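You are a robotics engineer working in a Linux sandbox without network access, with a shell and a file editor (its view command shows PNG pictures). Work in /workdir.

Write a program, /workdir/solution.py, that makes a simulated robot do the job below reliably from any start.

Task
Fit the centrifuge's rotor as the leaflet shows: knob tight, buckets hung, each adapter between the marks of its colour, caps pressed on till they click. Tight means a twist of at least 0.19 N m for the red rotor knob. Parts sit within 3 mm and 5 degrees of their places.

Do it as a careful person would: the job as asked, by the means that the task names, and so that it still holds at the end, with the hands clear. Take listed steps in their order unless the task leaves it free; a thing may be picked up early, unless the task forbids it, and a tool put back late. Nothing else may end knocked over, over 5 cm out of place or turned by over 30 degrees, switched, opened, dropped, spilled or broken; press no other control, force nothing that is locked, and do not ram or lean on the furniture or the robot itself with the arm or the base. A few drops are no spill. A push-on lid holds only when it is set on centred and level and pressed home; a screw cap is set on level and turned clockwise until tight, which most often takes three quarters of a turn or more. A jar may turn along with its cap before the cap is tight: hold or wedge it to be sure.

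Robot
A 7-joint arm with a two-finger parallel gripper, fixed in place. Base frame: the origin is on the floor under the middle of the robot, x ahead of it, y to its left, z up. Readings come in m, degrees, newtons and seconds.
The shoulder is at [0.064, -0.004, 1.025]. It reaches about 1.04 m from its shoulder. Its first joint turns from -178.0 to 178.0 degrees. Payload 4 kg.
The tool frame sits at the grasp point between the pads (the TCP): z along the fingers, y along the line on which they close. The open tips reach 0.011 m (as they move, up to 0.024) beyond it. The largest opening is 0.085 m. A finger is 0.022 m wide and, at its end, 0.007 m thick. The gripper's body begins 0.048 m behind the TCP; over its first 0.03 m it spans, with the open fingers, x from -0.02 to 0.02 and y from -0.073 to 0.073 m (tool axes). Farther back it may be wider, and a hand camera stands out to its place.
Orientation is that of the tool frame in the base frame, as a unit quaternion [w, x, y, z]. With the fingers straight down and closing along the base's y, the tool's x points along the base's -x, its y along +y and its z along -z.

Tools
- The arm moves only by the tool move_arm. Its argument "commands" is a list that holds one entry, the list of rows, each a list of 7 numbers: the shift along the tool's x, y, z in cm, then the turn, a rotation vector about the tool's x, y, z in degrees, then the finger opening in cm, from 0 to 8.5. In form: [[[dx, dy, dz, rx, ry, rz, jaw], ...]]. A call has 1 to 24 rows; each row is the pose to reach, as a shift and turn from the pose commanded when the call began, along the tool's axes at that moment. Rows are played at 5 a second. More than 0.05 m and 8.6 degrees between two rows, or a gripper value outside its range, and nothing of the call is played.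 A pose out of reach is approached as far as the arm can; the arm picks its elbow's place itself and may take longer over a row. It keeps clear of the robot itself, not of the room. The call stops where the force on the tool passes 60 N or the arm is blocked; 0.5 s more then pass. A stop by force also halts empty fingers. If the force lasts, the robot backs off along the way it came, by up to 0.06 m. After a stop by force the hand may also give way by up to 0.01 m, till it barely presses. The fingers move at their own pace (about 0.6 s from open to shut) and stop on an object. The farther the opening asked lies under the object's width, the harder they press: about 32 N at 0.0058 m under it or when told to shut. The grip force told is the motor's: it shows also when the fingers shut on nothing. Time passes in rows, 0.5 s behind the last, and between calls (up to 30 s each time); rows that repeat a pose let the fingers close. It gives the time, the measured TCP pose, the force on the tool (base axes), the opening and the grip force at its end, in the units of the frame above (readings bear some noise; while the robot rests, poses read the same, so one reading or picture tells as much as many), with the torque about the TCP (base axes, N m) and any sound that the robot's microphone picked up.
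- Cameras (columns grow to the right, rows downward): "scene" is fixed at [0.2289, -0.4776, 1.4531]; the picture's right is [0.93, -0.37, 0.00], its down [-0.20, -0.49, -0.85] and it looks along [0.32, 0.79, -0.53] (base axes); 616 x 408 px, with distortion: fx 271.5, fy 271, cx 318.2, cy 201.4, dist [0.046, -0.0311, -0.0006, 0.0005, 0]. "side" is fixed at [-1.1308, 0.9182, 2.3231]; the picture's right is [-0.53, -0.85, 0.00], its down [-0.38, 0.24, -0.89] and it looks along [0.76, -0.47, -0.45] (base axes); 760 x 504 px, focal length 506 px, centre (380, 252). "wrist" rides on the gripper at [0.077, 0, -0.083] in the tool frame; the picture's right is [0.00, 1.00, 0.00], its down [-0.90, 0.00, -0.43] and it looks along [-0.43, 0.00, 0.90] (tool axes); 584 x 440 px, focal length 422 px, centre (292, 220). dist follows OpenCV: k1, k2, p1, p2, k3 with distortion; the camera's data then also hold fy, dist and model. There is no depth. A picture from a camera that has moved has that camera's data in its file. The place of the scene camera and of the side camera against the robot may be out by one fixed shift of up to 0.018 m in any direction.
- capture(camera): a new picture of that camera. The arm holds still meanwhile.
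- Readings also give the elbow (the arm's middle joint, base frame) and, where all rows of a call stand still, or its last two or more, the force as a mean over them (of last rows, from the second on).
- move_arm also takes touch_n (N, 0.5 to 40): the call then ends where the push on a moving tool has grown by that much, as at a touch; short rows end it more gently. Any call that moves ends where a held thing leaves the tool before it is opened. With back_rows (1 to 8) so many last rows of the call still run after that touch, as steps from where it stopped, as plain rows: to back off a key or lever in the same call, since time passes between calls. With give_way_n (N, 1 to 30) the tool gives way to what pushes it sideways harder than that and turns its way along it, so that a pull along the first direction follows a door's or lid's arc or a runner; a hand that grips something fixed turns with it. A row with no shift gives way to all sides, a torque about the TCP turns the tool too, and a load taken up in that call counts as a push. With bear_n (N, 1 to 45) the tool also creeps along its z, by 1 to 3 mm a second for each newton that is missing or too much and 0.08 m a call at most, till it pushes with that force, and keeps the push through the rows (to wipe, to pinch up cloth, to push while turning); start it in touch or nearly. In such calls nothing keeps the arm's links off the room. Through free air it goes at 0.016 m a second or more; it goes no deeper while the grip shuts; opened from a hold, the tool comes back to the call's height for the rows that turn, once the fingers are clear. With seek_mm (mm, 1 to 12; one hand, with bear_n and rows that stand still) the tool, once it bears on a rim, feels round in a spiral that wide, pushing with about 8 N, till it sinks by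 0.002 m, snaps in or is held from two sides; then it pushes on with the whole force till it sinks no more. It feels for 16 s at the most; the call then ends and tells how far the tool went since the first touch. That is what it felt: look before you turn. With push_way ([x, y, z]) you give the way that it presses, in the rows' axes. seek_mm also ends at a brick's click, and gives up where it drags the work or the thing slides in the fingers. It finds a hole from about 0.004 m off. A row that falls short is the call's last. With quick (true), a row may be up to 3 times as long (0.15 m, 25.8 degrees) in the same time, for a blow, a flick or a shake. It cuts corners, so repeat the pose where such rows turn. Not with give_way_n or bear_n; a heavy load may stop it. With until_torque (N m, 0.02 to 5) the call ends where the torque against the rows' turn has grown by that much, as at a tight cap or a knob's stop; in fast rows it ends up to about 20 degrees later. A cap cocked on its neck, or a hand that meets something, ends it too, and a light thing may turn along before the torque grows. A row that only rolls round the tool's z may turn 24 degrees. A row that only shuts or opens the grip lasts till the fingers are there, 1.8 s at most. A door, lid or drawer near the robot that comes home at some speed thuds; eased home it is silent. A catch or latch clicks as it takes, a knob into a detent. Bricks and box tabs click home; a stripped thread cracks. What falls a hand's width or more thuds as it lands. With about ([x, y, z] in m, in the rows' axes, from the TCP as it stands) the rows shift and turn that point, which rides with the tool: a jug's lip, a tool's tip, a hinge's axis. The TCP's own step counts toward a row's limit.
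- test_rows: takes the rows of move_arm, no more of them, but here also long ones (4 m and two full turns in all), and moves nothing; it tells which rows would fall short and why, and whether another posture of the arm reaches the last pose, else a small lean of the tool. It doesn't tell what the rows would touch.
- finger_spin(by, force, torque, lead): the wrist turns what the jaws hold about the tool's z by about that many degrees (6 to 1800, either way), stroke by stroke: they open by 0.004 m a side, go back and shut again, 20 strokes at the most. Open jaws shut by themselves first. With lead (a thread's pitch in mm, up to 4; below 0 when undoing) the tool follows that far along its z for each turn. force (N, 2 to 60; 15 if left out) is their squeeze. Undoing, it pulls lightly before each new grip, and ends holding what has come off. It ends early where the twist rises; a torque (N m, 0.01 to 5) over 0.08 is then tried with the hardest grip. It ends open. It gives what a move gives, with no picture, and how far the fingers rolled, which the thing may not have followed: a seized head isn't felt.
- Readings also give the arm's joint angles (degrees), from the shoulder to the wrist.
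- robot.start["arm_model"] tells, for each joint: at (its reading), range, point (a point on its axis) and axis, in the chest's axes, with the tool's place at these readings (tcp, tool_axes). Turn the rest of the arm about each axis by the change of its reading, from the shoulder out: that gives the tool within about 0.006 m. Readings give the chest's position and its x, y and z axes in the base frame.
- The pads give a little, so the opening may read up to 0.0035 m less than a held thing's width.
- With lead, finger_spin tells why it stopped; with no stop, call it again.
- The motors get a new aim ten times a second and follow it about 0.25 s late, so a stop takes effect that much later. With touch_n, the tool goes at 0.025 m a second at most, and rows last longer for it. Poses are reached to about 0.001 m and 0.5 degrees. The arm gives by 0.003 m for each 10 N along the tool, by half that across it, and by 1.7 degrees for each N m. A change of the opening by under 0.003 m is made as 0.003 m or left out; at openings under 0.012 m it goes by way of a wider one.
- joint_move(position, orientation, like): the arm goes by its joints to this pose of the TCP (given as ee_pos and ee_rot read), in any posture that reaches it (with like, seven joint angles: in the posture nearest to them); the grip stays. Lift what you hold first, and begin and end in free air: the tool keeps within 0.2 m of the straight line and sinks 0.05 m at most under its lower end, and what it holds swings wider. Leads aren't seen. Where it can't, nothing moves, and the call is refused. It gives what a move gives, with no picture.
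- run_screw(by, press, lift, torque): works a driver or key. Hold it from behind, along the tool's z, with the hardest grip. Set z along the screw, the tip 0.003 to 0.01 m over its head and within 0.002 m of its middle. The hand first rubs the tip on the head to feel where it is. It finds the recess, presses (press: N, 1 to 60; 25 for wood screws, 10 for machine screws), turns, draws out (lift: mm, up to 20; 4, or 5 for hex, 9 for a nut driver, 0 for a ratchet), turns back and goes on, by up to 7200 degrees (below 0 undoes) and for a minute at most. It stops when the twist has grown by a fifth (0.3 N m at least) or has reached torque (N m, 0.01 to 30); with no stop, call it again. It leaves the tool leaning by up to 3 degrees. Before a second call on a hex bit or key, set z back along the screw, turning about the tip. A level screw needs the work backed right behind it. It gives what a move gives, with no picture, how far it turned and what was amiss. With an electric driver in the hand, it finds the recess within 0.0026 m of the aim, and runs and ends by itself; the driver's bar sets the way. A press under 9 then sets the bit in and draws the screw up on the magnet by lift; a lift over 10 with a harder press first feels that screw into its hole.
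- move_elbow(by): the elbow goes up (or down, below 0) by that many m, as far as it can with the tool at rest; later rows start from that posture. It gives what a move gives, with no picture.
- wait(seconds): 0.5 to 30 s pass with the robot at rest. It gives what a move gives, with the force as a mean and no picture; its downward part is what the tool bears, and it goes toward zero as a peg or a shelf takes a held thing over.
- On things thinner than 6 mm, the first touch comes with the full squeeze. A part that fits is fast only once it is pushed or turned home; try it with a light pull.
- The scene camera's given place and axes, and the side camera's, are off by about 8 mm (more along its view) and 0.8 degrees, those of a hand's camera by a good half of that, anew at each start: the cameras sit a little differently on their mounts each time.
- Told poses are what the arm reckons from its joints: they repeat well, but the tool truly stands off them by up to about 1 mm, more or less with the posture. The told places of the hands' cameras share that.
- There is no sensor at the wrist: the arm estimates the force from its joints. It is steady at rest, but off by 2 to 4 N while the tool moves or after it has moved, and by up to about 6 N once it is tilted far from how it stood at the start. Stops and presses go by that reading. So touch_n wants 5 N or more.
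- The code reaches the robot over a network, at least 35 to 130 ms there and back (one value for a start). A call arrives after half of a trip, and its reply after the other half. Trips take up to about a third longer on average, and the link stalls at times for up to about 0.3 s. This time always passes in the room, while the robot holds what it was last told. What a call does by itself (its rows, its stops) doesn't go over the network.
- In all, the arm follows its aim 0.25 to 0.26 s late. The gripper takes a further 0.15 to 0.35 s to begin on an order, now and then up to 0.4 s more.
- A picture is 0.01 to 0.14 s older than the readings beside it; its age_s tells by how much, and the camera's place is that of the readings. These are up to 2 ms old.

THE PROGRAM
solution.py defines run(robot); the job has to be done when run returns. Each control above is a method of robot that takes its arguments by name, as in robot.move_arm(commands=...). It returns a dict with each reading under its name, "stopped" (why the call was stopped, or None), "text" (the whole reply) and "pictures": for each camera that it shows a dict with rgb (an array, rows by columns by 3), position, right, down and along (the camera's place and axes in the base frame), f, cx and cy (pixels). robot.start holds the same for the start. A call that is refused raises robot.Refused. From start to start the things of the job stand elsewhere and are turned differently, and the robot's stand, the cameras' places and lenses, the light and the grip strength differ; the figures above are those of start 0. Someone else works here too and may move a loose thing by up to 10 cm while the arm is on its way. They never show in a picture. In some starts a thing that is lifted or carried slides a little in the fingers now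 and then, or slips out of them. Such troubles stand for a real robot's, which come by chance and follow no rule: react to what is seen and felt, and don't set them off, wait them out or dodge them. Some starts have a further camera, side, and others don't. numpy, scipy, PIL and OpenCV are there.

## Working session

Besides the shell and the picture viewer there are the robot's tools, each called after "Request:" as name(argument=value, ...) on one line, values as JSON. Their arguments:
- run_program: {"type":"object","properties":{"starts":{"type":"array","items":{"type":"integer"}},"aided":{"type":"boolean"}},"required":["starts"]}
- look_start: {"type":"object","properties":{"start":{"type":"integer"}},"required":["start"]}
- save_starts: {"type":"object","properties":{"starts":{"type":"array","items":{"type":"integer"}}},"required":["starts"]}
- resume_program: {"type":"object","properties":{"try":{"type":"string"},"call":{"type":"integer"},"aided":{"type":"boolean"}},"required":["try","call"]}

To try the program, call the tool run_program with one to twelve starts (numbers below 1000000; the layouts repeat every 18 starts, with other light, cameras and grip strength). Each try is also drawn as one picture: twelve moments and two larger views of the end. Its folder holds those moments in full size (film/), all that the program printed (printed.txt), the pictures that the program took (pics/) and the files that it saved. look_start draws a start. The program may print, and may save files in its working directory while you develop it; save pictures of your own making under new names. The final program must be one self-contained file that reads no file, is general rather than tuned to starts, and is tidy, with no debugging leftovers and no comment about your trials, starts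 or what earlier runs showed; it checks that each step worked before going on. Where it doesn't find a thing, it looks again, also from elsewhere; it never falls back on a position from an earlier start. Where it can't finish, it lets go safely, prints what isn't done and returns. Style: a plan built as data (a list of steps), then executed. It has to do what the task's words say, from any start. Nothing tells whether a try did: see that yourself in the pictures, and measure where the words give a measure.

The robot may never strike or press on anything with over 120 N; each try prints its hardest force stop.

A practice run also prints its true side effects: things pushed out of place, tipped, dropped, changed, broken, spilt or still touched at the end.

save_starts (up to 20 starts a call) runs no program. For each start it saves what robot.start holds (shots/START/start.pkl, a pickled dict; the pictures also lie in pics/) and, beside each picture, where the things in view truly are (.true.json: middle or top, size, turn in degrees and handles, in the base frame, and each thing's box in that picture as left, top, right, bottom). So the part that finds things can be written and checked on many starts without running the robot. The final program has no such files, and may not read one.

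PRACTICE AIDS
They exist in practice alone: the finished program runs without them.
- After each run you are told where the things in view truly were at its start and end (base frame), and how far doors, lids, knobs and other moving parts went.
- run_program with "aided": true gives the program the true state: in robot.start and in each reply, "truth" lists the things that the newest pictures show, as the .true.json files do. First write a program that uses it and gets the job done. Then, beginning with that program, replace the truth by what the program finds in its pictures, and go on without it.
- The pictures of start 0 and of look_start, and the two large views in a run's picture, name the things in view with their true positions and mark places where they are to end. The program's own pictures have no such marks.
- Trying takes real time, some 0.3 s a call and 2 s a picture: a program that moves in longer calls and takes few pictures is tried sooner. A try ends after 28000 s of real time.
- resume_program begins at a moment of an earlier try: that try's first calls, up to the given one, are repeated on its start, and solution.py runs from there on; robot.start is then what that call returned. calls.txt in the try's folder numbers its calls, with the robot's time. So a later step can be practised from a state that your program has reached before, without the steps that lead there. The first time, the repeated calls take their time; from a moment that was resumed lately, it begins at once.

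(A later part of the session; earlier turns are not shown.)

Request:
run_program(starts=[136,139,140,141,142,143,144,145,146,147,148,149])

```text
start 136: the program ran to its end; ended at 928 s after 471 calls; force stops 0; side effects: none; picture: runs/037_start136/film.png
truly, at the start (base frame, m): rotor middle [0.29, 0.34, 0.755], turned -48.0 degrees; rotor bucket middle [0.556, 0.021, 0.778], turned -49.0 degrees; yellow tube adapter middle [0.431, 0.477, 0.783], turned -56.0 degrees; rotor bucket middle [0.593, -0.046, 0.778], turned -64.0 degrees; blue tube adapter middle [0.372, 0.509, 0.783], turned -27.0 degrees; rotor bucket middle [0.602, 0.103, 0.778], turned -44.0 degrees; yellow tube adapter middle [0.449, 0.554, 0.783], turned -61.0 degrees; rotor bucket middle [0.656, 0.052, 0.778], turned -59.0 degrees; blue tube adapter middle [0.235, 0.486, 0.783], turned -36.0 degrees; red rotor knob middle [0.138, 0.486, 0.75], turned -44.0 degrees; green bucket cap middle [0.759, 0.269, 0.753], turned 37.0 degrees; green bucket cap middle [0.773, 0.111, 0.753], turned -70.0 degrees; green bucket cap middle [0.679, -0.086, 0.753], turned -65.0 degrees; green bucket cap middle [0.822, 0.024, 0.753], turned -65.0 degrees; swing-out centrifuge lid middle [0.636, 0.367, 1.038], turned to 115.0 degrees (shut 0.0, open 115.0)
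truly, at the end (base frame, m): rotor middle [0.496, 0.241, 0.847], turned -48.0 degrees; rotor bucket middle [0.542, 0.283, 0.828], turned -137.0 degrees; rotor bucket middle [0.45, 0.201, 0.828], turned 42.0 degrees; rotor bucket middle [0.539, 0.196, 0.828], turned -47.0 degrees; rotor bucket middle [0.455, 0.288, 0.828], turned -47.0 degrees; red rotor knob middle [0.496, 0.241, 0.872], turned -82.0 degrees; green bucket cap middle [0.45, 0.201, 0.873], turned -144.0 degrees; green bucket cap middle [0.542, 0.283, 0.873], turned 170.0 degrees; green bucket cap middle [0.455, 0.288, 0.873], turned -44.0 degrees; green bucket cap middle [0.539, 0.196, 0.873], turned -46.0 degrees; swing-out centrifuge lid middle [0.636, 0.367, 1.038], turned to 115.0 degrees (shut 0.0, open 115.0)
truly, parts that move: swing-out centrifuge lid turns from 0 (shut) to 115 (open) degrees: 115 at the start, 115 to 115 on the way, 115 at the end
The knob resists with about 0.54 N m.
The rotor is fitted.

start 139: the program ran to its end; ended at 939 s after 486 calls; force stops 0; side effects: none; picture: runs/037_start139/film.png
truly, at the start (base frame, m): rotor middle [0.31, 0.435, 0.755], turned -50.0 degrees; rotor bucket middle [0.503, 0.092, 0.778], turned -51.0 degrees; yellow tube adapter middle [0.429, 0.521, 0.783], turned -47.0 degrees; rotor bucket middle [0.569, -0.012, 0.778], turned -37.0 degrees; blue tube adapter middle [0.369, 0.551, 0.783], turned 168.0 degrees; rotor bucket middle [0.576, 0.157, 0.778], turned -21.0 degrees; yellow tube adapter middle [0.296, 0.678, 0.783], turned -48.0 degrees; rotor bucket middle [0.64, 0.064, 0.778], turned -28.0 degrees; blue tube adapter middle [0.197, 0.554, 0.783], turned 80.0 degrees; red rotor knob middle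 [0.111, 0.496, 0.75], turned -14.0 degrees; green bucket cap middle [0.728, 0.218, 0.753], turned 166.0 degrees; green bucket cap middle [0.763, 0.09, 0.753], turned -46.0 degrees; green bucket cap middle [0.63, -0.067, 0.753], turned -34.0 degrees; green bucket cap middle [0.834, 0.046, 0.753], turned -28.0 degrees; swing-out centrifuge lid middle [0.633, 0.43, 1.038], turned to 115.0 degrees (shut 0.0, open 115.0)
truly, at the end (base frame, m): rotor middle [0.492, 0.307, 0.847], turned -48.0 degrees; rotor bucket middle [0.446, 0.266, 0.828], turned 42.0 degrees; yellow tube adapter middle [0.45, 0.353, 0.837], turned -108.0 degrees; rotor bucket middle [0.535, 0.261, 0.828], turned -48.0 degrees; blue tube adapter middle [0.538, 0.348, 0.837], turned 26.0 degrees; rotor bucket middle [0.45, 0.353, 0.828], turned 132.0 degrees; yellow tube adapter middle [0.536, 0.261, 0.837], turned -88.0 degrees; rotor bucket middle [0.538, 0.348, 0.828], turned -138.0 degrees; blue tube adapter middle [0.447, 0.266, 0.837], turned 39.0 degrees; red rotor knob middle [0.491, 0.307, 0.872], turned -52.0 degrees; green bucket cap middle [0.538, 0.348, 0.873], turned 26.0 degrees; green bucket cap middle [0.535, 0.261, 0.873], turned -27.0 degrees; green bucket cap middle [0.446, 0.266, 0.873], turned 6.0 degrees; green bucket cap middle [0.45, 0.353, 0.873], turned 10.0 degrees; swing-out centrifuge lid middle [0.633, 0.43, 1.038], turned to 115.0 degrees (shut 0.0, open 115.0)
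truly, parts that move: swing-out centrifuge lid turns from 0 (shut) to 115 (open) degrees: 115 at the start, 115 to 115 on the way, 115 at the end
set the rotor on the spindle: the rotor is no longer seen where it was
The knob resists with about 0.56 N m.
The rotor is fitted.

start 140: the program ran to its end; ended at 952 s after 479 calls; force stops 0; side effects: none; picture: runs/037_start140/film.png
truly, at the start (base frame, m): rotor middle [0.27, 0.321, 0.755], turned 2.0 degrees; rotor bucket middle [0.542, -0.016, 0.778], turned -56.0 degrees; yellow tube adapter middle [0.455, 0.443, 0.783], turned -46.0 degrees; rotor bucket middle [0.61, -0.06, 0.778], turned -31.0 degrees; blue tube adapter middle [0.395, 0.418, 0.783], turned -180.0 degrees; rotor bucket middle [0.63, 0.06, 0.778], turned -40.0 degrees; yellow tube adapter middle [0.27, 0.523, 0.783], turned -42.0 degrees; rotor bucket middle [0.696, -0.005, 0.778], turned -58.0 degrees; blue tube adapter middle [0.335, 0.464, 0.783], turned -45.0 degrees; red rotor knob middle [0.224, 0.485, 0.75], turned -74.0 degrees; green bucket cap middle [0.741, 0.262, 0.753], turned -34.0 degrees; green bucket cap middle [0.777, 0.056, 0.753], turned -13.0 degrees; green bucket cap middle [0.699, -0.151, 0.753], turned -69.0 degrees; green bucket cap middle [0.83, -0.052, 0.753], turned -61.0 degrees
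truly, at the end (base frame, m): rotor middle [0.505, 0.217, 0.847], turned -46.0 degrees; rotor bucket middle [0.461, 0.174, 0.828], turned 44.0 degrees; rotor bucket middle [0.462, 0.261, 0.828], turned -45.0 degrees; rotor bucket middle [0.549, 0.26, 0.828], turned -136.0 degrees; rotor bucket middle [0.548, 0.171, 0.828], turned -45.0 degrees; red rotor knob middle [0.505, 0.217, 0.872], turned -109.0 degrees; green bucket cap middle [0.461, 0.174, 0.873], turned 126.0 degrees; green bucket cap middle [0.549, 0.26, 0.873], turned -134.0 degrees; green bucket cap middle [0.462, 0.261, 0.873], turned -49.0 degrees; green bucket cap middle [0.548, 0.171, 0.873], turned -40.0 degrees; swing-out centrifuge lid middle [0.639, 0.348, 1.038], turned to 115.0 degrees (shut 0.0, open 115.0)
truly, parts that move: swing-out centrifuge lid turns from 0 (shut) to 115 (open) degrees: 115 at the start, 115 to 115 on the way, 115 at the end
The knob resists with about 0.52 N m.
The rotor is fitted.

start 141: the program ran to its end; ended at 901 s after 474 calls; force stops 0; side effects: none; picture: runs/037_start141/film.png
truly, at the start (base frame, m): rotor middle [0.206, 0.467, 0.755], turned -51.0 degrees; rotor bucket middle [0.515, 0.118, 0.778], turned -44.0 degrees; yellow tube adapter middle [0.351, 0.535, 0.783], turned -48.0 degrees; rotor bucket middle [0.55, 0.028, 0.778], turned -41.0 degrees; blue tube adapter middle [0.303, 0.59, 0.783], turned -66.0 degrees; rotor bucket middle [0.57, 0.187, 0.778], turned -33.0 degrees; yellow tube adapter middle [0.264, 0.699, 0.783], turned -18.0 degrees; rotor bucket middle [0.637, 0.112, 0.778], turned -42.0 degrees; blue tube adapter middle [0.133, 0.621, 0.783], turned -64.0 degrees; red rotor knob middle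 [0.043, 0.53, 0.75], turned -61.0 degrees; green bucket cap middle [0.716, 0.189, 0.753], turned -14.0 degrees; green bucket cap middle [0.66, -0.024, 0.753], turned 175.0 degrees; green bucket cap middle [0.723, 0.069, 0.753], turned -13.0 degrees; swing-out centrifuge lid middle [0.554, 0.479, 1.038], turned to 115.0 degrees (shut 0.0, open 115.0)
truly, at the end (base frame, m): rotor middle [0.426, 0.343, 0.847], turned -43.0 degrees; rotor bucket middle [0.472, 0.301, 0.828], turned -43.0 degrees; yellow tube adapter middle [0.472, 0.301, 0.837], turned -148.0 degrees; rotor bucket middle [0.383, 0.298, 0.828], turned 46.0 degrees; blue tube adapter middle [0.468, 0.39, 0.837], turned 114.0 degrees; rotor bucket middle [0.468, 0.39, 0.828], turned -133.0 degrees; yellow tube adapter middle [0.38, 0.387, 0.837], turned -38.0 degrees; rotor bucket middle [0.381, 0.386, 0.828], turned -43.0 degrees; blue tube adapter middle [0.383, 0.298, 0.837], turned -104.0 degrees; red rotor knob middle [0.426, 0.343, 0.872], turned -110.0 degrees; green bucket cap middle [0.381, 0.386, 0.873], turned 42.0 degrees; green bucket cap middle [0.468, 0.39, 0.873], turned 166.0 degrees; green bucket cap middle [0.383, 0.298, 0.873], turned -146.0 degrees; green bucket cap middle [0.472, 0.301, 0.873], turned 27.0 degrees; swing-out centrifuge lid middle [0.554, 0.479, 1.038], turned to 115.0 degrees (shut 0.0, open 115.0)
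truly, parts that move: swing-out centrifuge lid turns from 0 (shut) to 115 (open) degrees: 115 at the start, 115 to 115 on the way, 115 at the end
set the knob on the stud: the knob is no longer seen where it was
The knob resists with about 0.45 N m.
The rotor is fitted.

start 142: the program ran to its end; ended at 936 s after 470 calls; force stops 0; side effects: none; picture: runs/037_start142/film.png
truly, at the start (base frame, m): rotor middle [0.353, 0.356, 0.755], turned -143.0 degrees; rotor bucket middle [0.576, -0.024, 0.778], turned -54.0 degrees; yellow tube adapter middle [0.522, 0.497, 0.783], turned 33.0 degrees; rotor bucket middle [0.659, -0.058, 0.778], turned -43.0 degrees; blue tube adapter middle [0.453, 0.547, 0.783], turned -31.0 degrees; rotor bucket middle [0.643, 0.039, 0.778], turned -58.0 degrees; yellow tube adapter middle [0.348, 0.591, 0.783], turned 85.0 degrees; rotor bucket middle [0.754, 0.004, 0.778], turned -51.0 degrees; blue tube adapter middle [0.284, 0.464, 0.783], turned -35.0 degrees; red rotor knob middle [0.2, 0.506, 0.75], turned -17.0 degrees; green bucket cap middle [0.783, 0.153, 0.753], turned -34.0 degrees; green bucket cap middle [0.887, 0.129, 0.753], turned -84.0 degrees; green bucket cap middle [0.7, -0.122, 0.753], turned -54.0 degrees; green bucket cap middle [0.873, -0.043, 0.753], turned 2.0 degrees; swing-out centrifuge lid middle [0.696, 0.36, 1.038], turned to 115.0 degrees (shut 0.0, open 115.0)
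truly, at the end (base frame, m): rotor middle [0.554, 0.237, 0.847], turned 130.0 degrees; rotor bucket middle [0.507, 0.197, 0.828], turned 40.0 degrees; rotor bucket middle [0.514, 0.284, 0.828], turned -50.0 degrees; rotor bucket middle [0.602, 0.276, 0.828], turned -140.0 degrees; rotor bucket middle [0.593, 0.188, 0.828], turned -50.0 degrees; red rotor knob middle [0.554, 0.238, 0.872], turned -96.0 degrees; green bucket cap middle [0.507, 0.197, 0.873], turned -94.0 degrees; green bucket cap middle [0.602, 0.276, 0.873], turned -64.0 degrees; green bucket cap middle [0.593, 0.188, 0.873], turned -34.0 degrees; green bucket cap middle [0.514, 0.284, 0.873], turned 83.0 degrees; swing-out centrifuge lid middle [0.696, 0.36, 1.038], turned to 115.0 degrees (shut 0.0, open 115.0)
truly, parts that move: swing-out centrifuge lid turns from 0 (shut) to 115 (open) degrees: 115 at the start, 115 to 115 on the way, 115 at the end
The knob resists with about 0.48 N m.
The rotor is fitted.

start 143: the program ran to its end; ended at 991 s after 482 calls; force stops 0; side effects: none; picture: runs/037_start143/film.png
truly, at the start (base frame, m): rotor middle [0.293, 0.304, 0.755], turned -20.0 degrees; rotor bucket middle [0.574, 0.001, 0.778], turned -29.0 degrees; yellow tube adapter middle [0.438, 0.431, 0.783], turned 169.0 degrees; rotor bucket middle [0.645, -0.076, 0.778], turned -38.0 degrees; blue tube adapter middle [0.371, 0.459, 0.783], turned -36.0 degrees; rotor bucket middle [0.646, 0.067, 0.778], turned -46.0 degrees; yellow tube adapter middle [0.323, 0.508, 0.783], turned -44.0 degrees; rotor bucket middle [0.691, 0.009, 0.778], turned -35.0 degrees; blue tube adapter middle [0.231, 0.499, 0.783], turned -144.0 degrees; red rotor knob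 middle [0.153, 0.389, 0.75], turned 85.0 degrees; green bucket cap middle [0.741, 0.245, 0.753], turned -10.0 degrees; green bucket cap middle [0.777, 0.078, 0.753], turned -131.0 degrees; green bucket cap middle [0.741, -0.163, 0.753], turned -39.0 degrees; green bucket cap middle [0.793, -0.048, 0.753], turned 153.0 degrees; swing-out centrifuge lid middle [0.645, 0.344, 1.038], turned to 115.0 degrees (shut 0.0, open 115.0)
truly, at the end (base frame, m): rotor middle [0.516, 0.208, 0.847], turned -44.0 degrees; rotor bucket middle [0.474, 0.163, 0.828], turned 46.0 degrees; rotor bucket middle [0.472, 0.25, 0.828], turned -44.0 degrees; rotor bucket middle [0.558, 0.254, 0.828], turned -134.0 degrees; rotor bucket middle [0.561, 0.165, 0.828], turned -43.0 degrees; red rotor knob middle [0.516, 0.209, 0.872], turned 70.0 degrees; green bucket cap middle [0.474, 0.163, 0.873], turned 150.0 degrees; green bucket cap middle [0.558, 0.254, 0.873], turned 108.0 degrees; green bucket cap middle [0.472, 0.25, 0.873], turned -18.0 degrees; green bucket cap middle [0.561, 0.165, 0.873], turned 172.0 degrees; swing-out centrifuge lid middle [0.645, 0.344, 1.038], turned to 115.0 degrees (shut 0.0, open 115.0)
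truly, parts that move: swing-out centrifuge lid turns from 0 (shut) to 115 (open) degrees: 115 at the start, 115 to 115 on the way, 115 at the end
The knob resists with about 0.50 N m.
The rotor is fitted.

start 144: the program ran to its end; ended at 1036 s after 509 calls; force stops 0; side effects: none; picture: runs/037_start144/film.png
truly, at the start (base frame, m): rotor middle [0.313, 0.303, 0.755], turned 81.0 degrees; rotor bucket middle [0.55, -0.043, 0.778], turned -59.0 degrees; yellow tube adapter middle [0.486, 0.4, 0.783], turned 22.0 degrees; rotor bucket middle [0.584, -0.119, 0.778], turned -47.0 degrees; blue tube adapter middle [0.531, 0.463, 0.783], turned -49.0 degrees; rotor bucket middle [0.609, 0.023, 0.778], turned -42.0 degrees; yellow tube adapter middle [0.397, 0.509, 0.783], turned -61.0 degrees; rotor bucket middle [0.672, -0.065, 0.778], turned -42.0 degrees; blue tube adapter middle [0.331, 0.541, 0.783], turned -64.0 degrees; red rotor knob middle [0.212, 0.402, 0.75], turned -38.0 degrees; green bucket cap middle [0.736, 0.054, 0.753], turned -47.0 degrees; green bucket cap middle [0.832, 0.0, 0.753], turned 119.0 degrees; green bucket cap middle [0.684, -0.23, 0.753], turned 175.0 degrees; green bucket cap middle [0.72, -0.131, 0.753], turned -109.0 degrees; swing-out centrifuge lid middle [0.672, 0.279, 1.038], turned to 115.0 degrees (shut 0.0, open 115.0)
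truly, at the end (base frame, m): rotor middle [0.524, 0.164, 0.847], turned 128.0 degrees; rotor bucket middle [0.563, 0.114, 0.828], turned -52.0 degrees; yellow tube adapter middle [0.563, 0.113, 0.837], turned -58.0 degrees; rotor bucket middle [0.476, 0.126, 0.828], turned 38.0 degrees; blue tube adapter middle [0.476, 0.127, 0.837], turned -69.0 degrees; rotor bucket middle [0.488, 0.213, 0.828], turned -52.0 degrees; yellow tube adapter middle [0.488, 0.212, 0.837], turned -101.0 degrees; rotor bucket middle [0.573, 0.201, 0.828], turned -141.0 degrees; blue tube adapter middle [0.573, 0.201, 0.837], turned 116.0 degrees; red rotor knob middle [0.524, 0.164, 0.872], turned -92.0 degrees; green bucket cap middle [0.476, 0.126, 0.873], turned 18.0 degrees; green bucket cap middle [0.488, 0.213, 0.873], turned 122.0 degrees; green bucket cap middle [0.563, 0.114, 0.873], turned -145.0 degrees; green bucket cap middle [0.573, 0.201, 0.873], turned 131.0 degrees; swing-out centrifuge lid middle [0.672, 0.279, 1.038], turned to 115.0 degrees (shut 0.0, open 115.0)
truly, parts that move: swing-out centrifuge lid turns from 0 (shut) to 115 (open) degrees: 115 at the start, 115 to 115 on the way, 115 at the end
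The knob resists with about 0.47 N m.
set cap 1 on: the part slipped out of the fingers
The rotor is fitted.

start 145: the program ran to its end; ended at 894 s after 466 calls; force stops 0; side effects: none; picture: runs/037_start145/film.png
truly, at the start (base frame, m): rotor middle [0.232, 0.474, 0.755], turned -34.0 degrees; rotor bucket middle [0.507, 0.113, 0.778], turned 76.0 degrees; yellow tube adapter middle [0.392, 0.605, 0.783], turned -60.0 degrees; rotor bucket middle [0.567, 0.044, 0.778], turned -48.0 degrees; blue tube adapter middle [0.356, 0.551, 0.783], turned -107.0 degrees; rotor bucket middle [0.581, 0.186, 0.778], turned -53.0 degrees; yellow tube adapter middle [0.22, 0.682, 0.783], turned -73.0 degrees; rotor bucket middle [0.623, 0.105, 0.778], turned -54.0 degrees; blue tube adapter middle [0.145, 0.629, 0.783], turned -43.0 degrees; red rotor knob middle [0.081, 0.575, 0.75], turned -58.0 degrees; green bucket cap middle [0.69, 0.174, 0.753], turned -83.0 degrees; green bucket cap middle [0.661, -0.015, 0.753], turned -62.0 degrees; green bucket cap middle [0.749, 0.101, 0.753], turned -16.0 degrees
truly, at the end (base frame, m): rotor middle [0.444, 0.343, 0.847], turned -47.0 degrees; rotor bucket middle [0.398, 0.3, 0.828], turned -137.0 degrees; rotor bucket middle [0.486, 0.296, 0.828], turned -46.0 degrees; rotor bucket middle [0.489, 0.385, 0.828], turned -138.0 degrees; rotor bucket middle [0.401, 0.387, 0.828], turned -46.0 degrees; red rotor knob middle [0.444, 0.343, 0.872], turned -115.0 degrees; green bucket cap middle [0.398, 0.3, 0.873], turned -29.0 degrees; green bucket cap middle [0.486, 0.296, 0.873], turned -63.0 degrees; green bucket cap middle [0.401, 0.387, 0.873], turned -42.0 degrees; green bucket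 cap middle [0.489, 0.385, 0.873], turned -136.0 degrees; swing-out centrifuge lid middle [0.581, 0.47, 1.038], turned to 115.0 degrees (shut 0.0, open 115.0)
truly, parts that move: swing-out centrifuge lid turns from 0 (shut) to 115 (open) degrees: 115 at the start, 115 to 115 on the way, 115 at the end
The knob resists with about 0.60 N m.
The rotor is fitted.

start 146: the program ran to its end; ended at 1076 s after 530 calls; force stops 0; side effects: none; picture: runs/037_start146/film.png
truly, at the start (base frame, m): rotor middle [0.28, 0.507, 0.755], turned 33.0 degrees; rotor bucket middle [0.544, 0.125, 0.778], turned -11.0 degrees; rotor bucket middle [0.589, 0.038, 0.778], turned -50.0 degrees; blue tube adapter middle [0.387, 0.599, 0.783], turned -39.0 degrees; rotor bucket middle [0.608, 0.2, 0.778], turned -39.0 degrees; yellow tube adapter middle [0.317, 0.648, 0.783], turned -43.0 degrees; rotor bucket middle [0.659, 0.097, 0.778], turned -152.0 degrees; blue tube adapter middle [0.215, 0.655, 0.783], turned -74.0 degrees; red rotor knob middle [0.113, 0.552, 0.75], turned -142.0 degrees; green bucket cap middle [0.721, 0.258, 0.753], turned -145.0 degrees; green bucket cap middle [0.731, 0.163, 0.753], turned -73.0 degrees; green bucket cap middle [0.68, -0.053, 0.753], turned -27.0 degrees; green bucket cap middle [0.767, 0.053, 0.753], turned -24.0 degrees; swing-out centrifuge lid middle [0.646, 0.472, 1.038], turned to 115.0 degrees (shut 0.0, open 115.0)
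truly, at the end (base frame, m): rotor middle [0.504, 0.349, 0.847], turned -49.0 degrees; rotor bucket middle [0.55, 0.39, 0.828], turned -138.0 degrees; rotor bucket middle [0.457, 0.309, 0.828], turned 42.0 degrees; rotor bucket middle [0.543, 0.302, 0.828], turned 131.0 degrees; rotor bucket middle [0.463, 0.395, 0.828], turned -48.0 degrees; red rotor knob middle [0.505, 0.349, 0.872], turned 135.0 degrees; green bucket cap middle [0.543, 0.302, 0.873], turned -125.0 degrees; green bucket cap middle [0.55, 0.39, 0.873], turned 167.0 degrees; green bucket cap middle [0.457, 0.309, 0.873], turned 13.0 degrees; green bucket cap middle [0.463, 0.395, 0.873], turned -3.0 degrees; swing-out centrifuge lid middle [0.646, 0.472, 1.038], turned to 115.0 degrees (shut 0.0, open 115.0)
truly, parts that move: swing-out centrifuge lid turns from 0 (shut) to 115 (open) degrees: 115 at the start, 115 to 115 on the way, 115 at the end
set the knob on the stud: the knob is no longer seen where it was
set the knob on the stud: the knob does not show properly in the fingers
The knob resists with about 0.47 N m.
hang bucket 2: the bucket is no longer seen where it was
The rotor is fitted.

start 147: the program ran to its end; ended at 1452 s after 744 calls; force stops 0; side effects: none; picture: runs/037_start147/film.png
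truly, at the start (base frame, m): rotor middle [0.3, 0.433, 0.755], turned 142.0 degrees; rotor bucket middle [0.565, 0.058, 0.778], turned 87.0 degrees; yellow tube adapter middle [0.435, 0.492, 0.783], turned -59.0 degrees; rotor bucket middle [0.614, -0.022, 0.778], turned -58.0 degrees; blue tube adapter middle [0.394, 0.544, 0.783], turned 134.0 degrees; rotor bucket middle [0.643, 0.119, 0.778], turned 123.0 degrees; yellow tube adapter middle [0.345, 0.651, 0.783], turned -58.0 degrees; rotor bucket middle [0.689, 0.06, 0.778], turned -43.0 degrees; blue tube adapter middle [0.234, 0.561, 0.783], turned -54.0 degrees; red rotor knob middle [0.129, 0.486, 0.75], turned 94.0 degrees; green bucket cap middle [0.71, 0.175, 0.753], turned 8.0 degrees; green bucket cap middle [0.817, 0.117, 0.753], turned -53.0 degrees; green bucket cap middle [0.655, -0.114, 0.753], turned -58.0 degrees; green bucket cap middle [0.778, -0.03, 0.753], turned -76.0 degrees
truly, at the end (base frame, m): rotor middle [0.506, 0.284, 0.847], turned 130.0 degrees; rotor bucket middle [0.459, 0.243, 0.828], turned -139.0 degrees; yellow tube adapter middle [0.465, 0.33, 0.837], turned -119.0 degrees; rotor bucket middle [0.554, 0.324, 0.828], turned -138.0 degrees; blue tube adapter middle [0.459, 0.243, 0.837], turned 126.0 degrees; rotor bucket middle [0.545, 0.237, 0.828], turned 130.0 degrees; yellow tube adapter middle [0.545, 0.237, 0.837], turned -97.0 degrees; rotor bucket middle [0.465, 0.33, 0.828], turned -50.0 degrees; blue tube adapter middle [0.553, 0.324, 0.837], turned -83.0 degrees; red rotor knob middle [0.506, 0.284, 0.872], turned 55.0 degrees; green bucket cap middle [0.554, 0.324, 0.873], turned -91.0 degrees; green bucket cap middle [0.545, 0.237, 0.873], turned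 -54.0 degrees; green bucket cap middle [0.465, 0.33, 0.873], turned -44.0 degrees; green bucket cap middle [0.459, 0.243, 0.873], turned -139.0 degrees; swing-out centrifuge lid middle [0.648, 0.406, 1.038], turned to 115.0 degrees (shut 0.0, open 115.0)
truly, parts that move: swing-out centrifuge lid turns from 0 (shut) to 115 (open) degrees: 115 at the start, 115 to 115 on the way, 115 at the end
The knob resists with about 0.49 N m.
put blue adapter 1 between the blue marks: the part slipped out of the fingers
put blue adapter 1 between the blue marks: the part slipped out of the fingers
put blue adapter 1 between the blue marks: the blue adapter is no longer seen where it was
put blue adapter 1 between the blue marks: the part slipped out of the fingers
set cap 1 on: the part slipped out of the fingers
set cap 4 on: the part slipped out of the fingers
The rotor is fitted.

start 148: the program ran to its end; ended at 1845 s after 940 calls; force stops 0; side effects: none; picture: runs/037_start148/film.png
truly, at the start (base frame, m): rotor middle [0.168, 0.458, 0.755], turned -38.0 degrees; rotor bucket middle [0.455, 0.141, 0.778], turned 98.0 degrees; yellow tube adapter middle [0.33, 0.594, 0.783], turned -71.0 degrees; rotor bucket middle [0.552, 0.069, 0.778], turned 49.0 degrees; blue tube adapter middle [0.231, 0.586, 0.783], turned -43.0 degrees; rotor bucket middle [0.538, 0.194, 0.778], turned -59.0 degrees; yellow tube adapter middle [0.178, 0.632, 0.783], turned -5.0 degrees; rotor bucket middle [0.602, 0.13, 0.778], turned -46.0 degrees; blue tube adapter middle [0.083, 0.606, 0.783], turned -160.0 degrees; red rotor knob middle [0.039, 0.519, 0.75], turned -66.0 degrees; green bucket cap middle [0.612, 0.283, 0.753], turned -37.0 degrees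; green bucket cap middle [0.692, 0.195, 0.753], turned -51.0 degrees; green bucket cap middle [0.589, -0.022, 0.753], turned -43.0 degrees; green bucket cap middle [0.724, 0.105, 0.753], turned -34.0 degrees; swing-out centrifuge lid middle [0.513, 0.486, 1.038], turned to 115.0 degrees (shut 0.0, open 115.0)
truly, at the end (base frame, m): rotor middle [0.392, 0.343, 0.847], turned -42.0 degrees; rotor bucket middle [0.169, 0.458, 0.778], turned -115.0 degrees; yellow tube adapter middle [0.33, 0.594, 0.783], turned -71.0 degrees; rotor bucket middle [0.432, 0.389, 0.828], turned -133.0 degrees; blue tube adapter middle [0.263, 0.61, 0.783], turned -95.0 degrees; rotor bucket middle [0.345, 0.383, 0.828], turned -43.0 degrees; yellow tube adapter middle [0.18, 0.652, 0.783], turned 21.0 degrees; rotor bucket middle [0.436, 0.301, 0.828], turned -42.0 degrees; blue tube adapter middle [0.083, 0.606, 0.783], turned -160.0 degrees; red rotor knob middle [0.391, 0.343, 0.872], turned -113.0 degrees; green bucket cap middle [0.612, 0.283, 0.753], turned -37.0 degrees; green bucket cap middle [0.692, 0.195, 0.753], turned -51.0 degrees; green bucket cap middle [0.589, -0.022, 0.753], turned -43.0 degrees; green bucket cap middle [0.724, 0.105, 0.753], turned -34.0 degrees; swing-out centrifuge lid middle [0.513, 0.486, 1.038], turned to 115.0 degrees (shut 0.0, open 115.0)
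truly, parts that move: swing-out centrifuge lid turns from 0 (shut) to 115 (open) degrees: 115 at the start, 115 to 115 on the way, 115 at the end
The knob resists with about 0.51 N m.
hang bucket 1: the part slipped out of the fingers
hang bucket 1: the bucket does not show properly in the fingers
hang bucket 1: the bucket is no longer seen where it was
hang bucket 1: the bucket does not show properly in the fingers
hang bucket 1: the bucket does not show properly in the fingers
hang bucket 1: the bucket does not show properly in the fingers
hang bucket 1: the bucket does not show properly in the fingers
hang bucket 1: the bucket is no longer seen where it was
hang bucket 1: the bucket does not show properly in the fingers
hang bucket 3: the bucket does not show properly in the fingers
hang bucket 3: the bucket does not show properly in the fingers
hang bucket 3: the bucket does not show properly in the fingers
hang bucket 3: the bucket has shifted in the fingers
hang bucket 3: the bucket does not show properly in the fingers
hang bucket 3: the bucket does not show properly in the fingers
hang bucket 3: the bucket does not show properly in the fingers
hang bucket 3: the bucket does not show properly in the fingers
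hang bucket 3: the bucket has shifted in the fingers
hang bucket 3: the bucket has shifted in the fingers
hang bucket 3: the bucket has shifted in the fingers
hang bucket 3: the bucket has shifted in the fingers
hang bucket 3: the bucket has shifted in the fingers
Not done: hang bucket 3; hang bucket 4; put blue adapter 1 between the blue marks; put blue adapter 2 between the blue marks; put yellow adapter 1 between the yellow marks; put yellow adapter 2 between the yellow marks; set cap 1 on; set cap 2 on; set cap 3 on; set cap 4 on; press cap 1 till it clicks; press cap 2 till it clicks; press cap 3 till it clicks; press cap 4 till it clicks; check that every part sits in its place

start 149: the program ran to its end; ended at 1069 s after 560 calls; force stops 0; side effects: none; picture: runs/037_start149/film.png
truly, at the start (base frame, m): rotor middle [0.229, 0.437, 0.755], turned 35.0 degrees; rotor bucket middle [0.472, 0.044, 0.778], turned -57.0 degrees; yellow tube adapter middle [0.524, 0.529, 0.783], turned -89.0 degrees; rotor bucket middle [0.536, -0.026, 0.778], turned -50.0 degrees; blue tube adapter middle [0.373, 0.643, 0.783], turned 55.0 degrees; rotor bucket middle [0.548, 0.141, 0.778], turned -61.0 degrees; yellow tube adapter middle [0.275, 0.679, 0.783], turned -46.0 degrees; rotor bucket middle [0.605, 0.061, 0.778], turned -18.0 degrees; blue tube adapter middle [0.161, 0.614, 0.783], turned -76.0 degrees; red rotor knob middle [0.095, 0.535, 0.75], turned -74.0 degrees; green bucket cap middle [0.685, 0.252, 0.753], turned 34.0 degrees; green bucket cap middle [0.69, 0.124, 0.753], turned -40.0 degrees; green bucket cap middle [0.622, -0.059, 0.753], turned -42.0 degrees; green bucket cap middle [0.766, 0.035, 0.753], turned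 -46.0 degrees; swing-out centrifuge lid middle [0.587, 0.429, 1.038], turned to 115.0 degrees (shut 0.0, open 115.0)
truly, at the end (base frame, m): rotor middle [0.444, 0.307, 0.847], turned -49.0 degrees; rotor bucket middle [0.396, 0.268, 0.828], turned -140.0 degrees; yellow tube adapter middle [0.403, 0.353, 0.837], turned -89.0 degrees; rotor bucket middle [0.484, 0.26, 0.828], turned -48.0 degrees; blue tube adapter middle [0.492, 0.346, 0.837], turned -125.0 degrees; rotor bucket middle [0.403, 0.353, 0.828], turned -50.0 degrees; yellow tube adapter middle [0.484, 0.26, 0.837], turned -80.0 degrees; rotor bucket middle [0.492, 0.347, 0.828], turned -138.0 degrees; blue tube adapter middle [0.396, 0.268, 0.837], turned -121.0 degrees; red rotor knob middle [0.444, 0.308, 0.872], turned -133.0 degrees; green bucket cap middle [0.403, 0.353, 0.873], turned 114.0 degrees; green bucket cap middle [0.492, 0.347, 0.873], turned -160.0 degrees; green bucket cap middle [0.396, 0.268, 0.873], turned -2.0 degrees; green bucket cap middle [0.484, 0.26, 0.873], turned -6.0 degrees; swing-out centrifuge lid middle [0.587, 0.429, 1.038], turned to 115.0 degrees (shut 0.0, open 115.0)
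truly, parts that move: swing-out centrifuge lid turns from 0 (shut) to 115 (open) degrees: 115 at the start, 10.7 to 115 on the way, 115 at the end
The knob resists with about 0.58 N m.
hang bucket 4: the part slipped out of the fingers
The rotor is fitted.
```

```bash
cd /workdir && ls && ls runs 2>/dev/null | tail -30; md5sum solution.py; wc -l src/*.py
```

```text
dev
pics
runs
shots
solution.py
src
start0
v
035_start121
035_start122
035_start123
035_start124
035_start125
035_start126
036_start127
036_start128
036_start129
036_start130
036_start131
036_start132
036_start133
036_start134
036_start135
036_start136
036_start137
036_start138
037_start136
037_start139
037_start140
037_start141
037_start142
037_start143
037_start144
037_start145
037_start146
037_start147
037_start148
037_start149
07aa6ffcac03e7e76b4b2bd3e6892ab0  solution.py
   19 src/00_head.py
  102 src/10_geometry.py
   37 src/20_hand.py
  168 src/25_arm.py
  228 src/30_vision.py
  110 src/40_centrifuge.py
  307 src/50_parts.py
   73 src/60_scene.py
  269 src/70_planner.py
  537 src/80_job.py
   57 src/90_plan.py
 1907 total
```

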